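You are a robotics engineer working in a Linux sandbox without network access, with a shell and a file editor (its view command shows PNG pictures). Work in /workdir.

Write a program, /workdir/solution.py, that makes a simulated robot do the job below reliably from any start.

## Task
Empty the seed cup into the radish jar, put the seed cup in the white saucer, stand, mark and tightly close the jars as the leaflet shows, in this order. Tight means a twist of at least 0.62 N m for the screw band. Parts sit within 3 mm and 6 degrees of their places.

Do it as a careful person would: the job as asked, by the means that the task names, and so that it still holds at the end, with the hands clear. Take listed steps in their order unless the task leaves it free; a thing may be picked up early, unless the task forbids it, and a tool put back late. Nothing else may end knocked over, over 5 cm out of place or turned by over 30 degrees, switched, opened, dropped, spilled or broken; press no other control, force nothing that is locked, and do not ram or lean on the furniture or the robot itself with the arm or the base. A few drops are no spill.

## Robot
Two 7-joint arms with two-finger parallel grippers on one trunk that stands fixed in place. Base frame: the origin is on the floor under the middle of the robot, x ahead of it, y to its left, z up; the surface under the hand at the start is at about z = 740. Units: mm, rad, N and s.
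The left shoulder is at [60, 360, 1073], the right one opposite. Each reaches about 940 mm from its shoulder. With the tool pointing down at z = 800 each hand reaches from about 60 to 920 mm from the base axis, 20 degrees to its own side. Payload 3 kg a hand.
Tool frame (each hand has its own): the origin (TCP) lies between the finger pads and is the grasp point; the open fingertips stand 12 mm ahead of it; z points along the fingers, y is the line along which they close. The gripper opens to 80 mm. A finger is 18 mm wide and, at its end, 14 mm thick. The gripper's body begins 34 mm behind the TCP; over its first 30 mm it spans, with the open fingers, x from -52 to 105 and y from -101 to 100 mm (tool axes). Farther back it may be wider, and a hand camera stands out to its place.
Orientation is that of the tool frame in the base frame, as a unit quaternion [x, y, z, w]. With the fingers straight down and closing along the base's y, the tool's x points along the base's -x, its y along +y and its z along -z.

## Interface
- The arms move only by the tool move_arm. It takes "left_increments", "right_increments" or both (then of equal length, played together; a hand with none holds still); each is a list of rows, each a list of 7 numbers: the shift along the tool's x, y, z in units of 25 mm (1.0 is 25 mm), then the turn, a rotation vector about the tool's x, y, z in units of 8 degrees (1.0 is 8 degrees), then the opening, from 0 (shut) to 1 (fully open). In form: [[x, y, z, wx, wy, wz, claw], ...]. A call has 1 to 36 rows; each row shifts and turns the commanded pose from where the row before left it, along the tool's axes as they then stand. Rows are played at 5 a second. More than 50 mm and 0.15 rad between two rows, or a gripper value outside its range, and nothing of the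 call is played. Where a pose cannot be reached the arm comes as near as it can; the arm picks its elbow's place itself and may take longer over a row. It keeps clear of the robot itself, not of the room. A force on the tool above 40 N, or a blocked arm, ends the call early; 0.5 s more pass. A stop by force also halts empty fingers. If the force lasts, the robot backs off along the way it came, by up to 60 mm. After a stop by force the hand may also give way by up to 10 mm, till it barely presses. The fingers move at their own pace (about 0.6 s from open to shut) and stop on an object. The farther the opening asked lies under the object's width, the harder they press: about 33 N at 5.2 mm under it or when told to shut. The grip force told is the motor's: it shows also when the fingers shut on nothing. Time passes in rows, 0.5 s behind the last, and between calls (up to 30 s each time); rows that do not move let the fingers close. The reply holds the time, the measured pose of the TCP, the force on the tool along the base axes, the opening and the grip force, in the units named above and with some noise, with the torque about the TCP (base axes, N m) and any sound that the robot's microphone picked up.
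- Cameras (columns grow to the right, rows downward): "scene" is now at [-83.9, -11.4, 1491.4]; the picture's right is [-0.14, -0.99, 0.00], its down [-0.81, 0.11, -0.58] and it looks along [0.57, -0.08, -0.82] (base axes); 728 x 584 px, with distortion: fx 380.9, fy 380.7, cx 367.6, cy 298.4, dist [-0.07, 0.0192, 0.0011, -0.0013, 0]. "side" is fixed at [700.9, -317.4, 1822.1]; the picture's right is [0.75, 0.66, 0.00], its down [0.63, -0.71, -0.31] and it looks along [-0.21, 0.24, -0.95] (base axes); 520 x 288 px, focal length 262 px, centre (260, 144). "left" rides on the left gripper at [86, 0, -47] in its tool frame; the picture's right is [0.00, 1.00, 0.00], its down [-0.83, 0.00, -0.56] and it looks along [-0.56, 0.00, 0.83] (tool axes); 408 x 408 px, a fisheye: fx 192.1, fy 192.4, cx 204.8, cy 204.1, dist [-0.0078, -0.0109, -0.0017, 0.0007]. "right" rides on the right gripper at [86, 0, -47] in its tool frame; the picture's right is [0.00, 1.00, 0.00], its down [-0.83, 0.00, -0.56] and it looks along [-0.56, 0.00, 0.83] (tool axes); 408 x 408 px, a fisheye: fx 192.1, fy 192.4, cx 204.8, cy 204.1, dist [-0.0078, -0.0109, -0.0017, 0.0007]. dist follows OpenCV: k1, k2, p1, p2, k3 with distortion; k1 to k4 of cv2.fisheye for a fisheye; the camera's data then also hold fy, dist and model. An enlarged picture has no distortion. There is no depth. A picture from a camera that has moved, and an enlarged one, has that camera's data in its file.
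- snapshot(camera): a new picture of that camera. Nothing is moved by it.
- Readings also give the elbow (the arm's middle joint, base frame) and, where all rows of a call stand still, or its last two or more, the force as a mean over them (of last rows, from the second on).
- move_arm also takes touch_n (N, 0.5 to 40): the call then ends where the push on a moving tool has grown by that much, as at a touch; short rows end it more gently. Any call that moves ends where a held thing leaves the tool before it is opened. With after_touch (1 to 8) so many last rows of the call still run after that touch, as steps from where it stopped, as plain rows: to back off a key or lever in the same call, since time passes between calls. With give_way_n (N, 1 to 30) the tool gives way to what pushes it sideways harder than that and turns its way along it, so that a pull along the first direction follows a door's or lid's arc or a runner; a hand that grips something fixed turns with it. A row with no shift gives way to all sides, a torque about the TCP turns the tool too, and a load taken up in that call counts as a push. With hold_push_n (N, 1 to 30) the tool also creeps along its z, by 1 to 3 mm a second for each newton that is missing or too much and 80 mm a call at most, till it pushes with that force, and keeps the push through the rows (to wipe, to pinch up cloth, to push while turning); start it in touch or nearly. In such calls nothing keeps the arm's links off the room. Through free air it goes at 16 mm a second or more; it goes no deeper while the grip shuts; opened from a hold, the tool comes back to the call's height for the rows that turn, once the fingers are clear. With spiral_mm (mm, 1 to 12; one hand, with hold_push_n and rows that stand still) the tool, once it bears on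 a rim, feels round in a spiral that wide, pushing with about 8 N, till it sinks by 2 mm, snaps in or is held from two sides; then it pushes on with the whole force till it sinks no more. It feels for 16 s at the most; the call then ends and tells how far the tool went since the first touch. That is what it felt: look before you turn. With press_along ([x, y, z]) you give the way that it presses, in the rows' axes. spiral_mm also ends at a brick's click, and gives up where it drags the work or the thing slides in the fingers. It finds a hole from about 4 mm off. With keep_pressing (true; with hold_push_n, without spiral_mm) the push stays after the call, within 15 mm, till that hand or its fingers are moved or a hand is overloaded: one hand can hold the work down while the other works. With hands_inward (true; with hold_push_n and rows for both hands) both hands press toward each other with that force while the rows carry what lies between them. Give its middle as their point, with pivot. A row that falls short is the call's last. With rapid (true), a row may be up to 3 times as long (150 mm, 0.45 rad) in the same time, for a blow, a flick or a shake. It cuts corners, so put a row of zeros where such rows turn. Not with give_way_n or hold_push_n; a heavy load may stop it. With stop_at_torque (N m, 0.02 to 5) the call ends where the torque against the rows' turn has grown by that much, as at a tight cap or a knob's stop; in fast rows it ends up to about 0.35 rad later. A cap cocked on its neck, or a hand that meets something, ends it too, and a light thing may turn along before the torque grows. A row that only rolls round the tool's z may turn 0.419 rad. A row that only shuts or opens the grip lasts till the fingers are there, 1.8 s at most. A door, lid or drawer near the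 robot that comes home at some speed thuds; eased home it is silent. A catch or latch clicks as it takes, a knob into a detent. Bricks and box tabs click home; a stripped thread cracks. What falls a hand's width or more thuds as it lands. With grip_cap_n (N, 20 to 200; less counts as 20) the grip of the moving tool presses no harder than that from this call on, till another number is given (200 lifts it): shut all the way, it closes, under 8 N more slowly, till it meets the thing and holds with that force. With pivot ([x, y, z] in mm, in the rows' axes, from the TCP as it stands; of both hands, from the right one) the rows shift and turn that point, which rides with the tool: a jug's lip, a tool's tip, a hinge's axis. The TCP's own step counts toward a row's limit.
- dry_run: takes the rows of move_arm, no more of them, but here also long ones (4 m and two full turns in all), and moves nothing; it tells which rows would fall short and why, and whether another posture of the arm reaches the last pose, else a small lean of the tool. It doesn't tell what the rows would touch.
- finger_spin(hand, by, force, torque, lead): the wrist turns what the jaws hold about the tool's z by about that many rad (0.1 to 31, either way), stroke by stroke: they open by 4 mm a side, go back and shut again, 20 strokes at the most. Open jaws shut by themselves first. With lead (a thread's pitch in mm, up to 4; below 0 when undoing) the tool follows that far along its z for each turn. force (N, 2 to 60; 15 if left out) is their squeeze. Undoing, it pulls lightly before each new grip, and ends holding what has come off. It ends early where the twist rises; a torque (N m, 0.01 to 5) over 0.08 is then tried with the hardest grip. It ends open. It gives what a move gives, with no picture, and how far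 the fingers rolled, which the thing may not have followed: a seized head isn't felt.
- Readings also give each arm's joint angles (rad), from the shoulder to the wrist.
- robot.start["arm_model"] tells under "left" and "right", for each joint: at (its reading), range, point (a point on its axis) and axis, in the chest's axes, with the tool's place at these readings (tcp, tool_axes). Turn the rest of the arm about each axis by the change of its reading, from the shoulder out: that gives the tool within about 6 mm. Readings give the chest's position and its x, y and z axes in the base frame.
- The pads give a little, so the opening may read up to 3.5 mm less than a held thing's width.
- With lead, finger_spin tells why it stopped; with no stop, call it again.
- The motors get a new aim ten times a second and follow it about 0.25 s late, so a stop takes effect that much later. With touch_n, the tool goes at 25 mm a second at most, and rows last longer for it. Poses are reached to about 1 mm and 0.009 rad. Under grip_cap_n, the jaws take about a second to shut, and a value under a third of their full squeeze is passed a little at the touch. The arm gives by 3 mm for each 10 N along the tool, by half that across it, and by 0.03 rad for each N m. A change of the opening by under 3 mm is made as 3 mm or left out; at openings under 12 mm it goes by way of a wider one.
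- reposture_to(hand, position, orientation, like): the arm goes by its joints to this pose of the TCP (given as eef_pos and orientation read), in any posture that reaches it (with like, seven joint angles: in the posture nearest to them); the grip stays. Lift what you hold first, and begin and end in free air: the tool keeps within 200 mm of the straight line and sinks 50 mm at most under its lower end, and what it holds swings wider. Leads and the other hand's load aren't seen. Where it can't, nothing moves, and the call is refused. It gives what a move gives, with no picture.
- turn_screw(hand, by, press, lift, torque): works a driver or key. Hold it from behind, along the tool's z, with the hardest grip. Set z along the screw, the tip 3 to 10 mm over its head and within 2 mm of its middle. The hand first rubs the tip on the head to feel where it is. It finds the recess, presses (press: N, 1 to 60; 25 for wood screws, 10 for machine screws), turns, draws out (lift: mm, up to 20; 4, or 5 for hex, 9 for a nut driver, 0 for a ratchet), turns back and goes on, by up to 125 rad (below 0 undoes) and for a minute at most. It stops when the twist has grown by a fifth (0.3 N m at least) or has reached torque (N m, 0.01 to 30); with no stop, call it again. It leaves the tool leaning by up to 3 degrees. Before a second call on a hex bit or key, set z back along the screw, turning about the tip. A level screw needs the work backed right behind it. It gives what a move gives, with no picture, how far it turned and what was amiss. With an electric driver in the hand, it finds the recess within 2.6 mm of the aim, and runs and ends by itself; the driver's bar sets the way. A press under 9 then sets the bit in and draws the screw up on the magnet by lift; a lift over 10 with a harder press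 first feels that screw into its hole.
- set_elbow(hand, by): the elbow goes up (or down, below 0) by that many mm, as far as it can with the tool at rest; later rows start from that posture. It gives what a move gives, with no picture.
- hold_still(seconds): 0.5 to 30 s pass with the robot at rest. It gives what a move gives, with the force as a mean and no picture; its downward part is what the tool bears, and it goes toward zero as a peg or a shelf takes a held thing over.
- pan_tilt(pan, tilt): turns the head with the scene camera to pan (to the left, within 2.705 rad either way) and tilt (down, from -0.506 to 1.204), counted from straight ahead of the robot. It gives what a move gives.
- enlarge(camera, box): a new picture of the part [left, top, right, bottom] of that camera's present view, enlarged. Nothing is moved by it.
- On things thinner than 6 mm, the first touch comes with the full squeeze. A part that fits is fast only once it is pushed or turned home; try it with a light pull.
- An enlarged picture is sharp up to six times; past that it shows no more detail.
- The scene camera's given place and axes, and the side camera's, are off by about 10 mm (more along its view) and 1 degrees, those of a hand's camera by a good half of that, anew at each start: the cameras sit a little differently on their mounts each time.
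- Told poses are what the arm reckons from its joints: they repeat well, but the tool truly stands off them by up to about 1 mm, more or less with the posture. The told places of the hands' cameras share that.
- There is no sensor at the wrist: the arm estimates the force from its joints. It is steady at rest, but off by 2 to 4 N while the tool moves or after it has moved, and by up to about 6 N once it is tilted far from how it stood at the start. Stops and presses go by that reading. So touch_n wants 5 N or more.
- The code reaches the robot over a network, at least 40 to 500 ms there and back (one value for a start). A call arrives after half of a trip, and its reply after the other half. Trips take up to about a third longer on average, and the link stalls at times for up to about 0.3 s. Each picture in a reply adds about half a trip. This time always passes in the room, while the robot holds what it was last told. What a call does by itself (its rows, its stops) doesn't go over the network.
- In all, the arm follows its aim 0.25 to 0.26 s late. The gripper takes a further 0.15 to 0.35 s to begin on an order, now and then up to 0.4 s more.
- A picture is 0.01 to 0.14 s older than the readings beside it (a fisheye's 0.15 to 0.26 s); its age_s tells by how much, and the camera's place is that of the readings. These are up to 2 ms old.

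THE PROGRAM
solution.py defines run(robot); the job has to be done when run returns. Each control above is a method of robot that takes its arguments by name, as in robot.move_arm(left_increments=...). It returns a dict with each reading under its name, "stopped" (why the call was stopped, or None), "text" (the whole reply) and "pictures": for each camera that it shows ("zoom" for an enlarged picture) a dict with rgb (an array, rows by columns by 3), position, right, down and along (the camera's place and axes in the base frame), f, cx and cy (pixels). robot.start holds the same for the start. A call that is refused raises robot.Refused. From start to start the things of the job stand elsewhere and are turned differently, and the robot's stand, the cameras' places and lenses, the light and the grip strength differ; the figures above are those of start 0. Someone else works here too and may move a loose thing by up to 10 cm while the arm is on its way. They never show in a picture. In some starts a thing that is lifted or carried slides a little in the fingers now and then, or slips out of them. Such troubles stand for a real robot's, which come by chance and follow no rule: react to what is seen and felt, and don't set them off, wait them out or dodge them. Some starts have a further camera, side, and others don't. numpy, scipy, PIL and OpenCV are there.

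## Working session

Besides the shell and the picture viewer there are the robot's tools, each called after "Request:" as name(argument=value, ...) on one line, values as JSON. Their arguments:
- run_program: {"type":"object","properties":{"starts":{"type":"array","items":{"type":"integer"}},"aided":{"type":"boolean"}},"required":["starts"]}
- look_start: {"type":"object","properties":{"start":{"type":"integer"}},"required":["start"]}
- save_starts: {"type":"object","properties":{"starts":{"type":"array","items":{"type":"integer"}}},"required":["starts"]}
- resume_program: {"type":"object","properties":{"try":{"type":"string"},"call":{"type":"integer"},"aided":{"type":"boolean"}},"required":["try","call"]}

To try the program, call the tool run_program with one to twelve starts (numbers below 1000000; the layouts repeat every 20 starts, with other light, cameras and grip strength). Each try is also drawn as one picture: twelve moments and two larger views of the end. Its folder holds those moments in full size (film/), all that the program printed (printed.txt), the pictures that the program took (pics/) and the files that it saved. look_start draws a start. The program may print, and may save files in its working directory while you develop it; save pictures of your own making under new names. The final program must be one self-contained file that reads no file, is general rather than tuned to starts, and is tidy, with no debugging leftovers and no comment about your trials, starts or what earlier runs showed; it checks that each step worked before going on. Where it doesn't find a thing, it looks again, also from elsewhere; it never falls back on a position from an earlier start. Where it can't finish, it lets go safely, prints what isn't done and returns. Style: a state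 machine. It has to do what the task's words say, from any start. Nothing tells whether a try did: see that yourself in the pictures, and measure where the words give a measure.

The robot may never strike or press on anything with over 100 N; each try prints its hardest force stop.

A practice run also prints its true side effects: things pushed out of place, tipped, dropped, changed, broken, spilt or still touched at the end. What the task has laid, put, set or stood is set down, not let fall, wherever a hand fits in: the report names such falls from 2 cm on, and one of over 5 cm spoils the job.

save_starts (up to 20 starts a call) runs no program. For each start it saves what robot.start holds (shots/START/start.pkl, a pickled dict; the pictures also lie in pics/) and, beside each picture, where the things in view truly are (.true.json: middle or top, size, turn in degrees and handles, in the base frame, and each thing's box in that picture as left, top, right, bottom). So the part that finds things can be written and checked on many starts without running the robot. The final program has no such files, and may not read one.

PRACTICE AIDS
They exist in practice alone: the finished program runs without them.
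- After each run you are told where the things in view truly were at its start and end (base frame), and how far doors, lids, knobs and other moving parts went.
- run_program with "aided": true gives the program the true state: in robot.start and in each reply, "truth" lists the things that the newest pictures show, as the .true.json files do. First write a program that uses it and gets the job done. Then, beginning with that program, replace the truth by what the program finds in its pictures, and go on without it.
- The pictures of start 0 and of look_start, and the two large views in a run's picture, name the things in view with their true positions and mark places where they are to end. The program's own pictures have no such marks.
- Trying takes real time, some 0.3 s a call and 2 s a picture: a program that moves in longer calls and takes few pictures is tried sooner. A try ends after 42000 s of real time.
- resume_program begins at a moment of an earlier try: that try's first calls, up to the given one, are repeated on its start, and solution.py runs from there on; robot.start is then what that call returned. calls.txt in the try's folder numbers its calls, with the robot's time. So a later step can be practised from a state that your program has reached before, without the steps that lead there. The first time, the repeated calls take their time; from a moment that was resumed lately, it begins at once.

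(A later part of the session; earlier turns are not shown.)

```bash
cd /workdir && cat src/70_work.py
```

```text
# ---------------------------------------------------------------- looking, taking and putting

# For each kind: the TCP's height over its foot, the gap when it is held, the opening round it, the grip's limit.
# A band is gripped by its upper part, as a fingertip can catch at its lower edge.
GRIP = {"cup": (24, 38.5, 54, 20), "jar": (102.5, 48.3, 66, 200), "closed jar": (111.5, 55.5, 69, 200),
        "stand": (27, 26.5, 42, 200), "screen": (18.5, 47.5, 62, 20), "band": (18, 55.5, 69, 200),
        "marker": (40, 44, 58, 20), "lying marker": (24, 44, 56, 20),
        "lying jar": (34, 57, 76, 200), "lying closed jar": (34, 57, 76, 200), "lying band": (22, 55.5, 72, 20)}
HEIGHT_DOUBT = {"cup": 4.0, "saucer": 4.0, "jar": 8.0, "closed jar": 3.0, "screen": 3.0, "band": 2.0, "marker": 9.0}
SPARE = 11.0  # how much the fingers open to let go
SLIDE = 16.0  # how far a load may have slid down in the fingers
PROBES = 24  # how often a load is lowered in search of its seat
CLEAR_SCORE, SURE_SCORE = 0.35, 0.55  # the least score of an outline seen aslant, and from straight above
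FAINT_SCORE = {"marker": 0.25, "slot": 0.5, "lying jar": 0.25, "lying closed jar": 0.25}


def next_probe(landings, yaw, play):
    """The likeliest place of a seat with this play, after these landings on its edge.

    A load sits least surely across the fingers. Old landings tell less, as the seat may have moved,
    and the first one may have been no more than a rub.
    """
    steps = np.arange(-7, 7.1, 0.25)
    own = lattice(steps, steps, [0])[:, :2]
    spots = landings[0][:2] + own @ heading(np.array([yaw, yaw + 90]))
    odds = (1 + (own[:, 0] / 2.4) ** 2 + (own[:, 1] / 2.1) ** 2) ** -2
    for age, landing in enumerate(reversed(landings[1:])):
        odds *= 1 - 0.98 ** (1 + age) * np.exp(-(np.linalg.norm(spots - landing[:2], axis=1) / play) ** 4)
    return spots[np.argmax(odds)]


class Worker:
    """Both hands and what they know of the scene."""

    def __init__(self, robot):
        self.robot = robot
        self.left, self.right = self.hands = Hand(robot, "left"), Hand(robot, "right")
        self.scene = Scene(robot)

    # ------------------------------------------------------------ moving about

    def options(self, hand, *goals, cost=0.0, without=(), opening=None, after=None, height=None, margin=5.0):
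        """Ways to some of the goals, best first; after = (way, joints) plans on from another way's end."""
        start, joints = (after[0][-1], after[1]) if after else (hand.goal, hand.joints)
        ways = routes(start, *goals, height=height or CARRY + max(hand.hang - 12, 0))
        shape = hand_shape(opening or (hand.width + SPARE if hand.held else hand.opening))
        return rank_ways(hand.arm, joints, ways, cost, shape, self.scene.blocks(hand.held, *without), margin)

    def plan(self, hand, what, search, *arguments, **options):
        """The best way that a search finds: from where the hand is, or else by way of its home."""
        for way, _ in search(hand, *arguments, **options):
            return way
        for posture in (ELBOW_UP, ELBOW_OUT):
            for way, _ in search(hand, *arguments, after=([hand.home], posture), **options):
                self.park(hand, posture)
                return way
        raise NoWay(f"the {hand.name} hand has no free way to {what}")

    def travel(self, hand, corners):
        other = self.right if hand is self.left else self.left
        if other.goal[1] * other.side < 300:
            self.park(other)
        hand.go(*corners, **({"step": 30, "turn": 7} if hand.held else {"step": 48, "turn": 8.3}))

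    def approach(self, hand, way):
        """Follows a way to its last pose but one, going down with care."""
        self.travel(hand, way[1:-2])
        hand.go(way[-2], step=5, touch_n=10)
        hand.trim(way[-2])

    @staticmethod
    def park(hand, posture=None):
        if np.abs(hand.goal - hand.home).max() > 1:
            hand.go(*routes(hand.goal, hand.home, height=1000)[0, 1:], step=30 if hand.held else 48, turn=8.3)
        if posture is not None and np.abs(hand.joints - posture).max() > 0.1:
            hand.reposture(hand.home, posture)

    def park_both(self):
        for hand in sorted(self.hands, key=lambda hand: -hand.goal[2]):
            self.park(hand, None if hand.held else ELBOW_UP)

    # ------------------------------------------------------------ looking

    def look_round(self):
        """Finds the loose things with the head's camera, and with the hands' cameras where that fails."""
        scene = self.scene
        self.park_both()
        things = [thing for thing in scene.fixtures + scene.loose() if thing not in (self.left.held, self.right.held)]
        missing = scene.survey(scene.head_views(), things, by_head=True)
        missing = [thing for thing in missing if thing not in scene.fixtures or thing not in scene.known]
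        if missing:
            missing = scene.survey([view for hand in self.hands for view in self.overlook(hand)], missing, by_head=False)
        unknown = [str(thing) for thing in missing if thing not in scene.known]
        if unknown:
            raise Trouble("not in sight: " + ", ".join(unknown))

    def overlook(self, hand):
        """Pictures of the hand's half of the table."""
        if hand.held:
            return []
        hand.go(pose((450, 270 * hand.side), 1100, 0), step=48)
        hand.rest(2)
        views = [hand.look(lattice([x - 145, x + 145], hand.side * (y + np.array([-160, 160])), [TABLE, TABLE + 70]))
                 for x in (530, 800) for y in (130, 420)]
        self.park(hand)
        return views

    def hover(self, hand, xy, z, prefer=None):
        """Takes the hand's camera straight over a place."""
        height = max(z + LOOK + hand.lens_at[2], CARRY + max(hand.hang - 12, 0))
        goals = pose(xy - (tool_axes(hand.yaws, 0) @ hand.lens_at)[:, :2], height, hand.yaws)
        cost = 0.0 if prefer is None else abs(hand.yaws - prefer) / 60
        self.travel(hand, self.plan(hand, "a view", self.options, goals, cost=cost)[1:])
        hand.rest(2)

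    def sight(self, hand, kind, xy, z, turn=None, within=8.0):
        """Score, place, turn and height of an outline near a place, as seen from where the hand is."""
        outline = TOP_VIEW[kind]
        span = np.abs(outline[0]).max() + within + 4
        view = hand.look_at(xy, z, span)
        chart = Closeup(view.without_shading() if kind == "marker" else view, xy, span)
        score, xy, turn, scale = chart.fit(z, outline, turn, within)
        top = view.at + (lifted(xy, z) - view.at) / scale
        return score, top[:2], turn, top[2]

    def measure(self, hand, kind, xy, z, turn=None, prefer=None, within=20.0):
        """Place, turn and height of an outline that should be near a place, as seen from straight above."""
        for _ in range(3):
            self.hover(hand, xy, z, prefer)
            score, xy, turn, height = self.sight(hand, kind, xy, z, turn, within)
            if score < FAINT_SCORE.get(kind, SURE_SCORE) or abs(height - z) > 30:
                break
            if np.linalg.norm(xy - (hand.at + hand.axes @ hand.lens_at)[:2]) < 7:
                return xy, turn, height
            within, prefer = 8.0, hand.goal[3]
        raise Missing(f"no {kind} is seen where it was")

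    def locate(self, hand, thing, prefer=None):
        """Measures a thing's place, and tells whether it stands as high as was thought."""
        turn = thing.turn if thing.kind == "marker" else None
        within = 18 + 2 * self.scene.doubt(thing)
        try:
            xy, turn, height = self.measure(hand, thing.kind, thing.xy, thing.top, turn, prefer, within)
            if thing.kind == "band" and not thing.placed:
                if self.sight(hand, "upturned band", xy, height)[0] > self.sight(hand, "band", xy, height)[0]:
                    raise Missing("the band lies upside down")
        except Missing:
            thing.placed, thing.measured = False, False
            thing.absent.append(thing.xy)
            raise
        thing.turn = turn or 0.0
        self.scene.correct(thing, xy)
        if abs(height - thing.top) < HEIGHT_DOUBT[thing.kind]:
            return True
        thing.foot = max(height - HEIGHT[thing.kind], self.scene.ground(xy, thing))
        return False

    def find_fallen(self, hand, thing):
        """A jar or a marker that lies on its side, found by its colour and then by its outline; or None."""
        scene, fallen = self.scene, Thing("lying " + thing.kind, seed=thing.seed)
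        middle = HEIGHT[fallen.kind] / 2
        for by_head in (True, False):
            self.park_both()
            fits = [(0.0,)]
            for xy in scene.patches(scene.head_views() if by_head else self.overlook(hand), fallen, by_head):
                z = scene.ground(xy, fallen) + middle
                with suppress(NoWay):
                    self.hover(hand, xy, z + 100)
                    chart = Closeup(hand.look_at(xy, z, 100), xy, 120, 1.0)
                    fits.append(chart.any_way(z, TOP_VIEW[fallen.kind], chart.near(xy, 45), 4))
            score, *place = max(fits, key=lambda fit: fit[0])
            if score > CLEAR_SCORE:
                fallen.xy, fallen.turn = place
                self.locate_fallen(hand, fallen)
                thing.xy = fallen.xy
                return fallen
        return None

    def locate_fallen(self, hand, fallen):
        z = self.scene.ground(fallen.xy, fallen) + HEIGHT[fallen.kind] / 2
        fallen.xy, fallen.turn, _ = self.measure(hand, fallen.kind, fallen.xy, z, fallen.turn, within=10.0)
        fallen.foot = self.scene.ground(fallen.xy, fallen)

    def sight_band(self, hand, band, xy, rise, within):
        """The score and the place of a band near a place, whichever way up it lies."""
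        self.hover(hand, xy, TABLE + 25 + rise)
        chart = Closeup(hand.look_at(xy, TABLE + 25, within + 35), xy, within + 40, 0.7 + rise / 300)
        allowed = chart.near(xy, within) & (room(lifted(chart.xy, BOARD_RIM + 4), self.scene.blocks(band)) > 5)
        ground = self.scene.ground(xy, band)
        score, xy, turn, tilt = max(((*chart.any_way(ground + band_middle(tilt), outline, allowed, 10), tilt)
                                     for tilt, outline in TIPPED_VIEW.items()), key=lambda fit: fit[0])
        if tilt == 90:  # both ends look alike
            turn = band.turn + wrap(turn - band.turn, 180)
        fallen = Thing("lying band", xy, turn)
        fallen.foot, fallen.tilt = self.scene.ground(xy, band), tilt
        return score, fallen

    def find_band(self, hand, band):
        """A band that may have tipped over, searched for from above, place by place; or None."""
        spots, fits = lattice([540, 720], np.arange(-420, 301, 180), [0])[:, :2], [(0.45, None)]
        for xy in sorted(spots, key=lambda xy: np.linalg.norm(xy - band.xy)):
            with suppress(NoWay):
                score, fallen = self.sight_band(hand, band, xy, 200, 130)
                if score > CLEAR_SCORE:
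                    fits.append(self.sight_band(hand, band, fallen.xy, 0, 20))
            if fits[-1][0] > SURE_SCORE:
                break
        return max(fits, key=lambda fit: fit[0])[1]

    def confirm(self, hand, thing):
        """Makes sure that a round thing is still where it was measured, now that the hand is close."""
        kind, z = ("label", thing.foot + LABEL_TOP) if thing.kind == "jar" else (thing.kind, thing.top)
        score, xy, _, _ = self.sight(hand, kind, thing.xy, z)
        if score > SURE_SCORE and np.linalg.norm(xy - thing.xy) < 4:
            return
        close, before = hand.goal, thing.xy
        self.locate(hand, thing, close[3])
        if np.linalg.norm(thing.xy - before) > 2.5:
            raise Trouble(f"the {thing} has moved")
        self.approach(hand, routes(hand.goal, close, close, height=hand.goal[2])[0])

    def calibrate(self, hand):
        """Finds how the hand's camera sits on its mount, from views of one round thing."""
        things = [self.scene.saucer] if hand is self.left else list(self.scene.bands.values())
        thing = min(things, key=lambda thing: (len(thing.absent), np.linalg.norm(thing.xy - hand.home[:2])))
        hand.mount, sights, z = np.zeros(6), [], thing.top
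        outline, xy, within = TOP_VIEW[thing.kind], thing.xy, 25 + 2 * self.scene.doubt(thing)
        radius = np.abs(outline[0]).max()
        for yaw, rise in ((-30, 130), (-30, 100), (-30, 0), (150, 0), (150, 100)):
            yaw *= -hand.side
            goal = pose(xy + hand.lens_at[0] * heading(yaw), CARRY + 5 + rise, yaw)
            self.travel(hand, self.plan(hand, "a view", self.options, goal)[1:])
            hand.rest(2)
            view = hand.look_at(xy, z, radius + within + 4)
            score, found, _, scale = Closeup(view, xy, radius + within + 4).fit(z, outline, None, within)
            if score < SURE_SCORE:
                thing.absent.append(thing.xy)
                raise Missing(f"the {thing} is not seen where it was")
            sights.append((view, view.project(lifted(found + scale * radius * heading(np.arange(0, 360, 90)), z))))
            if len(sights) == 1:  # the first view only serves to find it
                xy, within = found, 30.0

        def errors(guess):
            misses = []
            for view, pixels in sights[1:]:
                points = view.corrected(guess[:6]).meet(pixels, z)
                middle = points.mean(0)
                misses += [*(middle - guess[6:]) / 0.3, (np.linalg.norm(points - middle, axis=1).mean() - radius) / 0.1]
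            return np.array([*misses, *guess[:3] / 5, *guess[3:6] / 0.6])

        solution = least_squares(errors, [0, 0, 0, 0, 0, 0, *xy])
        if np.abs(solution.fun[:-6]).max() > 5:
            raise Trouble(f"the views of the {thing} disagree")
        hand.mount = solution.x[:6]
        self.scene.correct(thing, solution.x[6:])

    # ------------------------------------------------------------ taking

    @staticmethod
    def check_gap(hand, width, what):
        if abs(hand.gap - width) > 3:
            raise Trouble(f"the {hand.name} fingers are {hand.gap:.0f} mm apart, not on the {what}")

    @staticmethod
    def postures(hand):
        """Yaws and leans for a grip from above."""
        return [grid.ravel() for grid in np.meshgrid(hand.yaws, [0.0, 20.0, -20.0, 35.0, -35.0])]

    def grasps(self, hand, thing, yaws, lean=0.0, xy=None, hang=None, without=(), **options):
        """Ways that bring the open fingers round a thing."""
        usual, _, opening, _ = GRIP[thing.kind]
        goals = pose(thing.xy if xy is None else xy, thing.foot + (hang or usual), yaws, lean)
        return self.options(hand, at_height(goals, thing.top + 22), goals, opening=opening,
                            without=[thing, *without, *self.scene.pile(thing.xy)], **options)

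    def take(self, hand, thing, way):
        """Follows a way down to a thing, grips it and lifts it a little."""
        _, width, hand.opening, limit = GRIP[thing.kind]
        self.approach(hand, way)
        if thing.kind in RADIUS:
            self.confirm(hand, thing)
        if hand.move(way[-1], step=5, touch_n=8):
            raise Trouble(f"something is in the way of the fingers at the {thing}")
        if thing.kind == "lying marker":  # the fingertips feel for what it lies on, and stay just over that
            hand.move(at_height(way[-1], thing.foot + 8), step=1.2, touch_n=5.5)
            hand.go(at_height(hand.goal, hand.goal[2] + 0.8))
        hand.jaws(0, grip_cap_n=limit)
        hand.rest(2)
        self.check_gap(hand, width, thing)
        hand.held, hand.origin, hand.width, hand.hang = thing, hand.goal.copy(), width, hand.goal[2] - thing.foot
        thing.placed = False
        hand.go(at_height(hand.goal, hand.goal[2] + 15), step=5)
        self.check_gap(hand, width, thing)

    def fetch(self, hand, thing, yaws, lean=0.0, cost=0.0):
        """Measures a thing's place and takes it, unless the hand has it already."""
        if hand.held is thing:
            return
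        if hand.strayed():
            self.park(hand, ELBOW_UP)
        cost = cost + np.abs(lean) / 4
        likely = first(self.grasps(hand, thing, yaws + thing.turn, lean, cost=cost))
        self.locate(hand, thing, likely and likely[0][-1, 3])
        self.take(hand, thing, self.plan(hand, f"the {thing}", self.grasps, thing, yaws + thing.turn, lean, cost=cost))

    # ------------------------------------------------------------ putting

    def seats(self, hand, xy, foot, yaws, lean=0.0, depth=SLIDE, hang=None, without=(), **options):
        """Ways that put the load's foot down at a place, the last part straight down over this depth."""
        goals = pose(xy - hand.ahead * heading(yaws), foot + (hang or hand.hang), yaws, lean)
        return self.options(hand, at_height(goals, goals[..., 2] + depth + 5), goals,
                            without=[*without, *self.scene.pile(xy)], **options)

    def lower(self, hand, way, slack=SLIDE, play=None):
        """Lowers the load to a way's end. Where it lands on an edge, it is lifted a little and tried beside."""
        seat = way[-1]
        aim, landings, drifts = seat[:2], [], []
        while True:
            self.check_gap(hand, hand.width, hand.held)
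            hand.move(at_height(hand.goal, seat[2] - 7), step=1.2, touch_n=5.5)
            self.check_gap(hand, hand.width, hand.held)
            over = hand.at[2] - seat[2]
            if over < -5.5:
                raise Trouble(f"nothing bears the {hand.held}")
            if over < slack:
                return
            landings = [landing for landing in landings if landing[2] < hand.at[2] + 3.5] + [hand.at]
            drifts.append(hand.at[:2] - aim)
            if not play or len(landings) == PROBES:
                raise Trouble(f"the {hand.held} stops {over:.0f} mm over its seat")
            aim = next_probe(landings, seat[3], play) - np.mean(drifts, axis=0)
            hand.go(at_height(hand.goal, hand.at[2] + 3), step=5)
            hand.trim(pose(aim, hand.goal[2], *seat[3:]))

    def carry(self, hand, xy, foot, yaws, slack=SLIDE, play=None, onto=None, **options):
        """Brings the load to rest at a place."""
        way = self.plan(hand, f"the {hand.held}'s place", self.seats, xy, foot, yaws, hand.origin[4], **options)
        self.approach(hand, way)
        if onto:
            self.confirm(hand, onto)
        self.lower(hand, way, slack, play)

    @staticmethod
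    def let_go(hand, xy, foot):
        """Opens the fingers and draws them up from the load, which now rests at this place."""
        hand.jaws(hand.width + SPARE)
        hand.unload().rests_at(xy, foot)
        hand.go(at_height(hand.goal, hand.goal[2] + 30), step=15)

    def put_aside(self, hand):
        """Stands the load on a free place."""
        thing = hand.held
        for xy in self.scene.free_places(thing, hand.side):
            foot = self.scene.ground(xy, thing)
            if first(self.seats(hand, xy, foot, hand.yaws, hand.origin[4])):
                self.carry(hand, xy, foot, hand.yaws)
                return self.let_go(hand, xy, foot)
        raise NoWay(f"there is no free place for the {thing}")

    def put_back(self, hand):
        """Returns the load to where it was taken; if that has not helped before, it goes to another place."""
        thing, origin = hand.held, hand.origin
        if thing.returned and thing.kind in RADIUS:
            return self.put_aside(hand)
        thing.returned = True
        yaws = hand.yaws if thing.kind in RADIUS else origin[3]
        self.carry(hand, origin[:2], thing.foot, yaws, play=1.5, depth=WELL_DEPTH, margin=2.0,
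                   cost=abs(yaws - origin[3]) / 30)
        self.let_go(hand, thing.xy, thing.foot)
```

```bash
cd /workdir && cat src/30_things.py src/40_see.py
```

```text
# ---------------------------------------------------------------- the things of the job

SEEDS = ("radish", "mung", "lentil")  # from left to right, seen from the stand's slots
BOARD_FLOOR, BOARD_RIM = TABLE + 6, TABLE + 10
STAND_TOP, WELL_FLOOR, RACK_TOP = TABLE + 34, TABLE + 12, TABLE + 28
HEIGHT = {"jar": 105, "closed jar": 114, "cup": 34, "saucer": 15, "screen": 13, "band": 20, "marker": 48, "stand": 34,
          "lying jar": 58, "lying closed jar": 58, "lying marker": 4, "lying band": 56}
RADIUS = {"jar": 29, "closed jar": 29, "cup": 20, "saucer": 46.5, "screen": 24.5, "band": 28}
WELL_DEPTH = STAND_TOP - WELL_FLOOR
LABEL_TOP, LABEL_MIDDLE, PLATE_MIDDLE = 76.5, 67.0, 35.0  # over a jar's foot, and over a marker's
LOOK = 195.0  # height of a hand's camera over what it measures
WELL_RADIUS, WELL_PITCH = 30.25, 86
STAND_HALF = np.array([56.0, 132.0])
BOARD_HALF = np.array([155.0, 135.0])


class Thing:
    """Something on the table. Its own x axis (at the angle turn) points away from its front."""

    def __init__(self, kind, xy=(0, 0), turn=0.0, seed=None):
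        self.kind, self.seed = kind, seed
        self.xy, self.turn, self.foot = np.array(xy, float), turn, TABLE
        self.tilt = 0  # of a lying band: how far its top is tipped toward its own x axis
        self.seen = None  # where the head's camera has seen it, till a hand's camera measures it
        self.measured, self.placed = False, False
        self.returned = False  # whether it has been put back after trouble
        self.absent = []  # places at which it was looked for in vain

    def __str__(self):
        return f"{self.seed} {self.kind}" if self.seed else self.kind

    @property
    def top(self):
        return self.foot + HEIGHT[self.kind]

    def rests_at(self, xy, foot):
        self.xy, self.foot, self.seen, self.measured = np.array(xy), foot, None, True

    def spot(self, back, left):
        """The place of a point given in the thing's own axes."""
        return self.xy + back * heading(self.turn) + left * heading(self.turn + 90)

    def own(self, xy):
        """Places in the thing's own axes."""
        return (xy - self.xy) @ heading(np.array([self.turn, self.turn + 90])).T

    def well(self, seed):
        return self.spot(14, WELL_PITCH * (1 - SEEDS.index(seed)))

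    def slot(self, seed):
        return self.spot(-42, WELL_PITCH * (1 - SEEDS.index(seed)))

    def blocks(self):
        """Upright blocks (x, y, turn, half depth, half width, rounding, top) that enclose it."""
        def block(back, left, depth, width, top):
            return (*self.spot(back, left), self.turn, depth, width, 0, top)

        if self.kind in RADIUS:
            return [(*self.xy, 0, 0, 0, RADIUS[self.kind], self.top)]
        if self.kind == "marker":
            return [block(0, 0, 2, 22, self.top)]
        if self.kind == "stand":
            return [block(0, 0, *STAND_HALF, STAND_TOP)]
        if self.kind == "leaflet":
            return [block(95, 0, 95 - 16 * k, 212, TABLE + 53 * (k + 1)) for k in range(5)]
        depth, width = BOARD_HALF
        rims = [block(s * (depth - 2), 0, 2, width, BOARD_RIM) for s in (1, -1)]
        rims += [block(0, s * (width - 2), depth, 2, BOARD_RIM) for s in (1, -1)]
        rack = [block(100, 0, 11, 110, RACK_TOP)] if self.kind == "band board" else []
        return [block(0, 0, depth, width, BOARD_FLOOR)] + rims + rack


def ring(radius, start=0, end=360):
    """Points and normals along an arc."""
    normals = heading(np.linspace(start, end, int(radius * (end - start) / 60) + 4, endpoint=False))
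    return radius * normals, normals


def line(start, end):
    """Points and normals along a line."""
    start, end = np.array(start, float), np.array(end, float)
    points = np.linspace(start, end, int(np.linalg.norm(end - start)) + 2)
    return points, np.tile(heading(bearing(end - start) - 90), (len(points), 1))


def box(depth, width):
    """Points and normals round a rectangle with these half sides."""
    corners = [(depth, -width), (depth, width), (-depth, width), (-depth, -width)]
    return joined(line(corners[k - 1], corners[k]) for k in range(4))


def hoop(along, radius):
    """Points and normals of a circle round a lying jar, as seen from over its label."""
    across, up = radius * heading(np.linspace(20, 160, 40)).T
    points = np.stack(np.broadcast_arrays(along, across), -1) * (LOOK / (LOOK - up))[:, None]
    return points, np.tile([1.0, 0.0], (len(points), 1))


def band_middle(tilt):
    """Height of a tipped band's middle over its foot."""
    return float(abs(heading(tilt)) @ [HEIGHT["band"] / 2, RADIUS["band"]])


def tipped_band(tilt):
    """Points and normals of a band whose top is tipped toward the x axis, as seen from over its middle."""
    def arc(radius, height, start=0, end=360):
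        forward, across = radius * heading(np.linspace(start, end, (end - start) // 3)).T
        along, up = np.outer(heading(-tilt), forward) + height * heading(90 - tilt)[:, None]
        points = np.stack([along, across], -1) * (LOOK / (LOOK - up))[:, None]
        return points, heading(bearing(np.gradient(points, axis=0).T) - 90)

    upper, hole = (10, 19.65) if tilt < 90 else (-10, 26.5)
    if tilt % 180 == 0:
        return joined([arc(28, upper), arc(19.65, 10)])
    face = [arc(28, upper, 90, 270)] if tilt == 90 else [arc(28, upper), arc(hole, upper)]
    reach = 10 * heading(tilt)[1]
    return joined([*face, arc(28, -upper, 90, 270), sides(-reach, reach, 28)])


def sides(start, end, half):
    """Points and normals along two lines on either side of the x axis."""
    return joined(line((start, s * half), (end, s * half)) for s in (1, -1))


def joined(outlines):
    return tuple(np.vstack(part) for part in zip(*outlines))


def laid(outline, xy=(0, 0), turn=0.0, scale=1.0):
    axes = heading(np.array([turn, turn + 90]))
    return scale * outline[0] @ axes + xy, outline[1] @ axes


def in_a_row(outline, back):
    """An outline repeated at the stand's three stations."""
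    return joined(laid(outline, (back, WELL_PITCH * k)) for k in (1, 0, -1))


SLOT_VIEW = box(2.5, 8.5)
MARKER_VIEW = joined([box(2, 22.2)] + 6 * [sides(-1.3, 1.3, 22.2)])
# Lying things are placed by the middle of the label or the plate, and their x axis points to their top.
BODY_VIEW = joined([hoop(-9.3, 29.2), hoop(9.3, 29.2), hoop(-66, 28), sides(-63, 16, 29.2)])
LYING_VIEW = {"lying jar": joined([BODY_VIEW, sides(27, 37, 25), hoop(38, 25)]),
              "lying closed jar": joined([BODY_VIEW, sides(28, 46, 28), hoop(27, 28), hoop(47, 28)]),
              "lying marker": joined([box(13, 22), sides(-33, -14, 8), sides(-33, -14, 8)])}
TIPPED_VIEW = {tilt: tipped_band(tilt) for tilt in range(0, 181, 15)}
STAND_VIEW = joined([in_a_row(ring(WELL_RADIUS), 14), in_a_row(SLOT_VIEW, -42), box(*STAND_HALF)])


# ---------------------------------------------------------------- pictures

def soft(value, edge, width):
    """0 below the edge and 1 above it, with a ramp of this width."""
    return np.clip((value - edge) / width + 0.5, 0, 1)


class View:
    """A picture without distortion and its camera."""

    def __init__(self, picture):
        self.at = np.array(picture["position"], float)
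        self.axes = np.array([picture[k] for k in ("right", "down", "along")], float)
        self.f, self.centre = float(picture["f"]), np.array([picture["cx"], picture["cy"]], float)
        self.logs = cv2.GaussianBlur(np.log(picture["rgb"].astype(np.float32) + 6), (0, 0), 0.6)

    def corrected(self, mount):
        """The same view from a camera that is shifted (mm) and turned (degrees) on its mount."""
        view = copy.copy(self)
        view.at = self.at + mount[:3] @ self.axes
        view.axes = Rotation.from_rotvec(mount[3:], degrees=True).as_matrix() @ self.axes
        return view

    def without_shading(self):
        """The same view with nothing but its colours, so that shadows show no edges."""
        view = copy.copy(self)
        view.logs = (self.logs - self.logs.mean(-1, keepdims=True)) / 2
        return view

    def project(self, points):
        seen = (points - self.at) @ self.axes.T
        return self.centre + self.f * seen[..., :2] / np.maximum(seen[..., 2:], 1e-3)

    def meet(self, pixels, z):
        """Where the rays through these pixels meet a level plane."""
        rays = (pixels - self.centre) / self.f @ self.axes[:2] + self.axes[2]
        return self.at[:2] + rays[..., :2] * (z - self.at[2]) / rays[..., 2:]

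    def sample(self, points):
        """Logarithms of the colours at a 2-d array of points; NaN outside the picture."""
        return cv2.remap(self.logs, self.project(points).astype(np.float32), None, cv2.INTER_LINEAR,
                         borderMode=cv2.BORDER_CONSTANT, borderValue=(np.nan,) * 3)


def tones(logs):
    """Redness, yellowness and brightness."""
    return np.stack([logs[..., 0] - logs[..., 1], logs[..., 1] - logs[..., 2], logs.mean(-1)], -1)


def paint(tone, name):
    """How well tones, taken against the table's, match a colour: 0 to 1."""
    red, yellow, bright = np.moveaxis(tone, -1, 0)
    if name == "radish":
        return soft(red - yellow, 0.7, 0.4)
    if name == "mung":
        return soft(-red, 0.22, 0.2) * soft(yellow, 0.22, 0.2)
    if name == "lentil":
        return soft(red, 0.4, 0.15) * soft(red + yellow, 0.98, 0.25) * soft(yellow - red, -0.22, 0.2)
    if name == "wood":
        return soft(red, 0.15, 0.1) * soft(yellow, 0.14, 0.1) * soft(-red, -0.7, 0.2)
    if name == "white":
        return soft(bright, 0.15, 0.3) * soft(-yellow, -0.15, 0.1) * soft(red, 0.03, 0.06) * soft(-red, -0.3, 0.1)
    if name == "dark":
        return soft(-bright, 0.5, 0.6) * soft(-red, -0.8, 0.2)
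    return soft(-abs(red), -0.1, 0.08) * soft(-abs(yellow), -0.15, 0.1)


class Chart:
    """Views laid flat on level planes, where outlines and colours are looked for."""

    def __init__(self, views, low, high, cell):
        self.views, self.cell = views, cell
        self.xy = np.stack(np.meshgrid(*(np.arange(a, b, cell) for a, b in zip(low, high)), indexing="ij"), -1)
        self.table = np.zeros(3, np.float32)
        self.layers, self.edge_layers, self.paints = {}, {}, {}

    def layer(self, z):
        if z not in self.layers:
            points = lifted(self.xy, z)
            logs = np.full(points.shape, np.nan, np.float32)
            for view in self.views:
                logs = np.where(np.isnan(logs), view.sample(points), logs)
            self.layers[z] = logs
        return self.layers[z]

    def edges(self, z):
        """Edge directions as doubled angles, of strength 0 to 1."""
        if z not in self.edge_layers:
            gx, gy = (np.nan_to_num(cv2.Sobel(self.layer(z), cv2.CV_32F, k, 1 - k, scale=1 / 8)) for k in (0, 1))
            power = (gx ** 2 + gy ** 2).sum(-1) + 0.04 ** 2
            self.edge_layers[z] = [cv2.GaussianBlur(part.sum(-1) / power, (0, 0), 0.8)
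                                   for part in (gx ** 2 - gy ** 2, 2 * gx * gy)]
        return self.edge_layers[z]

    def gather(self, values, points, weights=1.0):
        """For each place, the mean of the values at the points round it."""
        half = int(np.abs(points).max() / self.cell) + 2
        kernel = np.zeros((2 * half + 1,) * 2, np.float32)
        np.add.at(kernel, tuple(np.round(points / self.cell).astype(int).T + half), weights / len(points))
        return cv2.filter2D(values, -1, kernel, borderType=cv2.BORDER_CONSTANT)

    def outline(self, z, outline):
        points, (nx, ny) = outline[0], outline[1].T
        along, across = self.edges(z)
        return self.gather(along, points, nx ** 2 - ny ** 2) + self.gather(across, points, 2 * nx * ny)

    def colour(self, z, name, outline):
        if (z, name) not in self.paints:
            values = np.nan_to_num(paint(tones(self.layer(z)) - self.table, name)).astype(np.float32)
            if name in SEEDS:  # fill in the lettering
                values = cv2.morphologyEx(values, cv2.MORPH_CLOSE, np.ones((5, 5), np.uint8))
            self.paints[z, name] = values
        return self.gather(self.paints[z, name], outline[0])

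    def near(self, xy, radius):
        return np.linalg.norm(self.xy - xy, axis=-1) < radius

    def peak(self, scores):
        """The best score and its place."""
        best = np.unravel_index(np.argmax(scores), scores.shape)
        return float(scores[best]), self.xy[best].copy()

    def best_turn(self, scoring, turns):
        """The best score, place and turn."""
        return max(((*self.peak(scoring(turn)), turn) for turn in turns), key=lambda found: found[0])


class Survey(Chart):
    """Finds the things roughly, in pictures taken from the robot's side."""

    def __init__(self, views):
        super().__init__(views, (330, -620), (1040, 620), 2.0)
        tone = tones(self.layer(TABLE))[(self.xy[..., 0] > 430) & (self.xy[..., 0] < 850)]
        tone = tone[~np.isnan(tone[:, 0])]
        low, high = np.percentile(tone[:, 0], [10, 35])
        self.table = np.median(tone[(tone[:, 0] >= low) & (tone[:, 0] <= high)], axis=0)

    def board(self, side):
        def scoring(turn):
            rim, inside, outside = (laid(box(*(BOARD_HALF + d)), turn=turn) for d in (-1, -10, 10))
            scores = (self.outline(BOARD_RIM, rim) + self.colour(BOARD_RIM, "wood", inside)
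                      - self.colour(BOARD_RIM, "wood", outside))
            return np.where(self.xy[..., 1] * side > 120, scores, 0)

        turn = self.best_turn(scoring, np.arange(-28.0, 29, 4))[2]
        return self.best_turn(scoring, turn + np.arange(-3.0, 3.1, 1))

    def leaflet(self):
        def scoring(turn):
            foot, inside, outside = (laid(line((d, -205), (d, 205)), turn=turn) for d in (0, 12, -12))
            beside = laid(joined(line((20, s * 235), (90, s * 245)) for s in (1, -1)), turn=turn)
            return (self.outline(TABLE, foot) / 2 + self.colour(TABLE, "white", inside)
                    - self.colour(TABLE, "white", outside) - self.colour(TABLE, "white", beside) / 2)

        return self.best_turn(scoring, np.arange(-24.0, 25, 3))

    def stand(self):
        def scoring(turn):
            sizes = [self.outline(STAND_TOP, laid(STAND_VIEW, turn=turn, scale=scale)) for scale in (0.97, 1.0, 1.03)]
            return 2 * np.max(sizes, axis=0) + self.colour(STAND_TOP, "wood", laid(box(*(STAND_HALF - 6)), turn=turn)) / 2

        turn = self.best_turn(scoring, np.arange(-180.0, 180, 4))[2]
        return self.best_turn(scoring, turn + np.add.outer([0, 180], np.arange(-3.0, 3.1, 1)).ravel())

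    def patches(self, seed, z):
        """How much each place looks like a small patch in a seed's colour."""
        return self.colour(z, seed, joined(map(ring, (3, 8, 13)))) - self.colour(z, seed, ring(48))

    def scores(self, kind, foot, seed=None):
        """How much each place looks like a thing of this kind with its foot at this height."""
        top = foot + HEIGHT[kind]
        if kind == "saucer":
            return self.outline(top, ring(46.5)) + self.colour(top, "white", joined(map(ring, (15, 30, 40))))
        if kind == "screen":
            return (self.outline(top, ring(24.5)) + self.outline(top, ring(17.9)) / 2
                    + self.colour(top, "white", ring(21)) - self.colour(top, "white", ring(32))
                    - 2 * self.colour(top, "dark", ring(13)))
        if kind == "band":
            return (self.outline(top, ring(28)) + self.outline(top, ring(19))
                    + self.colour(top, "dark", ring(13, -60, 60)) / 2 - self.colour(top, "white", ring(12)))
        if kind == "cup":
            return (self.outline(top, ring(20)) / 2 + self.colour(top, "radish", ring(18))
                    + self.colour(top - 20, "radish", ring(19, 130, 230)) / 2 - self.colour(top, "radish", ring(30, -80, 80)))
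        if kind == "marker":
            face, beside = line((0, -19), (0, 19)), joined(line((0, s * 27), (0, s * 36)) for s in (1, -1))
            return (sum(self.colour(top - d, seed, face) for d in (3, 21)) + self.colour(top - 12, seed, face) / 2
                    - self.colour(top - 12, seed, beside) - self.colour(top + 8, seed, face))
        front = ring(29, 110, 250)
        label = sum(self.colour(foot + z, seed, front) for z in (55, 62, 69)) / 3
        beside = sum(self.colour(foot + z, seed, front) for z in (44, 79)) / 2
        wood = sum(self.colour(foot + z, "wood", front) for z in (30, 44, 85, 92)) / 4
        edges = sum(self.outline(foot + z, ring(29, 120, 240)) for z in (57.5, LABEL_TOP)) / 2
        mouth = self.outline(top, ring(23 if kind == "jar" else 28))
        return 2 * label - beside + (edges + mouth - wood) / 2


class Closeup(Chart):
    """Measures one outline exactly, in a picture taken from straight above it."""

    def __init__(self, view, xy, span, cell=0.4):
        super().__init__([view], xy - span, xy + span, cell)
        self.middle = xy

    def any_way(self, z, outline, allowed, step):
        """Score, place and turn of an outline that lies at one of the allowed places and may point anywhere."""
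        return self.best_turn(lambda turn: allowed * self.outline(z, laid(outline, turn=turn)), np.arange(-180.0, 180, step))

    def fit(self, z, outline, turn, within):
        """Score, place, turn and scale of the outline, which lies near the middle."""
        def scoring(scale):
            scores = self.outline(z, laid(outline, turn=turn or 0.0, scale=scale))
            return np.where(self.near(self.middle, within), scores, -1)

        _, xy, scale = self.best_turn(scoring, np.arange(0.94, 1.07, 0.02))
        fields = [cv2.GaussianBlur(field, (0, 0), 0.8) for field in self.edges(z)]

        def misfit(guess):
            points, normals = laid(outline, guess[:2], 0.0 if turn is None else guess[3], guess[2])
            cells = ((points - self.xy[0, 0]) / self.cell).T
            along, across = (map_coordinates(field, cells, order=1) for field in fields)
            return -np.mean(along * (normals[:, 0] ** 2 - normals[:, 1] ** 2) + across * 2 * normals.prod(1))

        start = np.array([*xy, scale, turn or 0.0])
        simplex = np.vstack([start, start + np.diag([0.4, 0.4, 0.01, 1.5])])
        best = minimize(misfit, start, method="Nelder-Mead", options={"initial_simplex": simplex, "xatol": 0.01})
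        return -best.fun, best.x[:2], None if turn is None else best.x[3], best.x[2]
```

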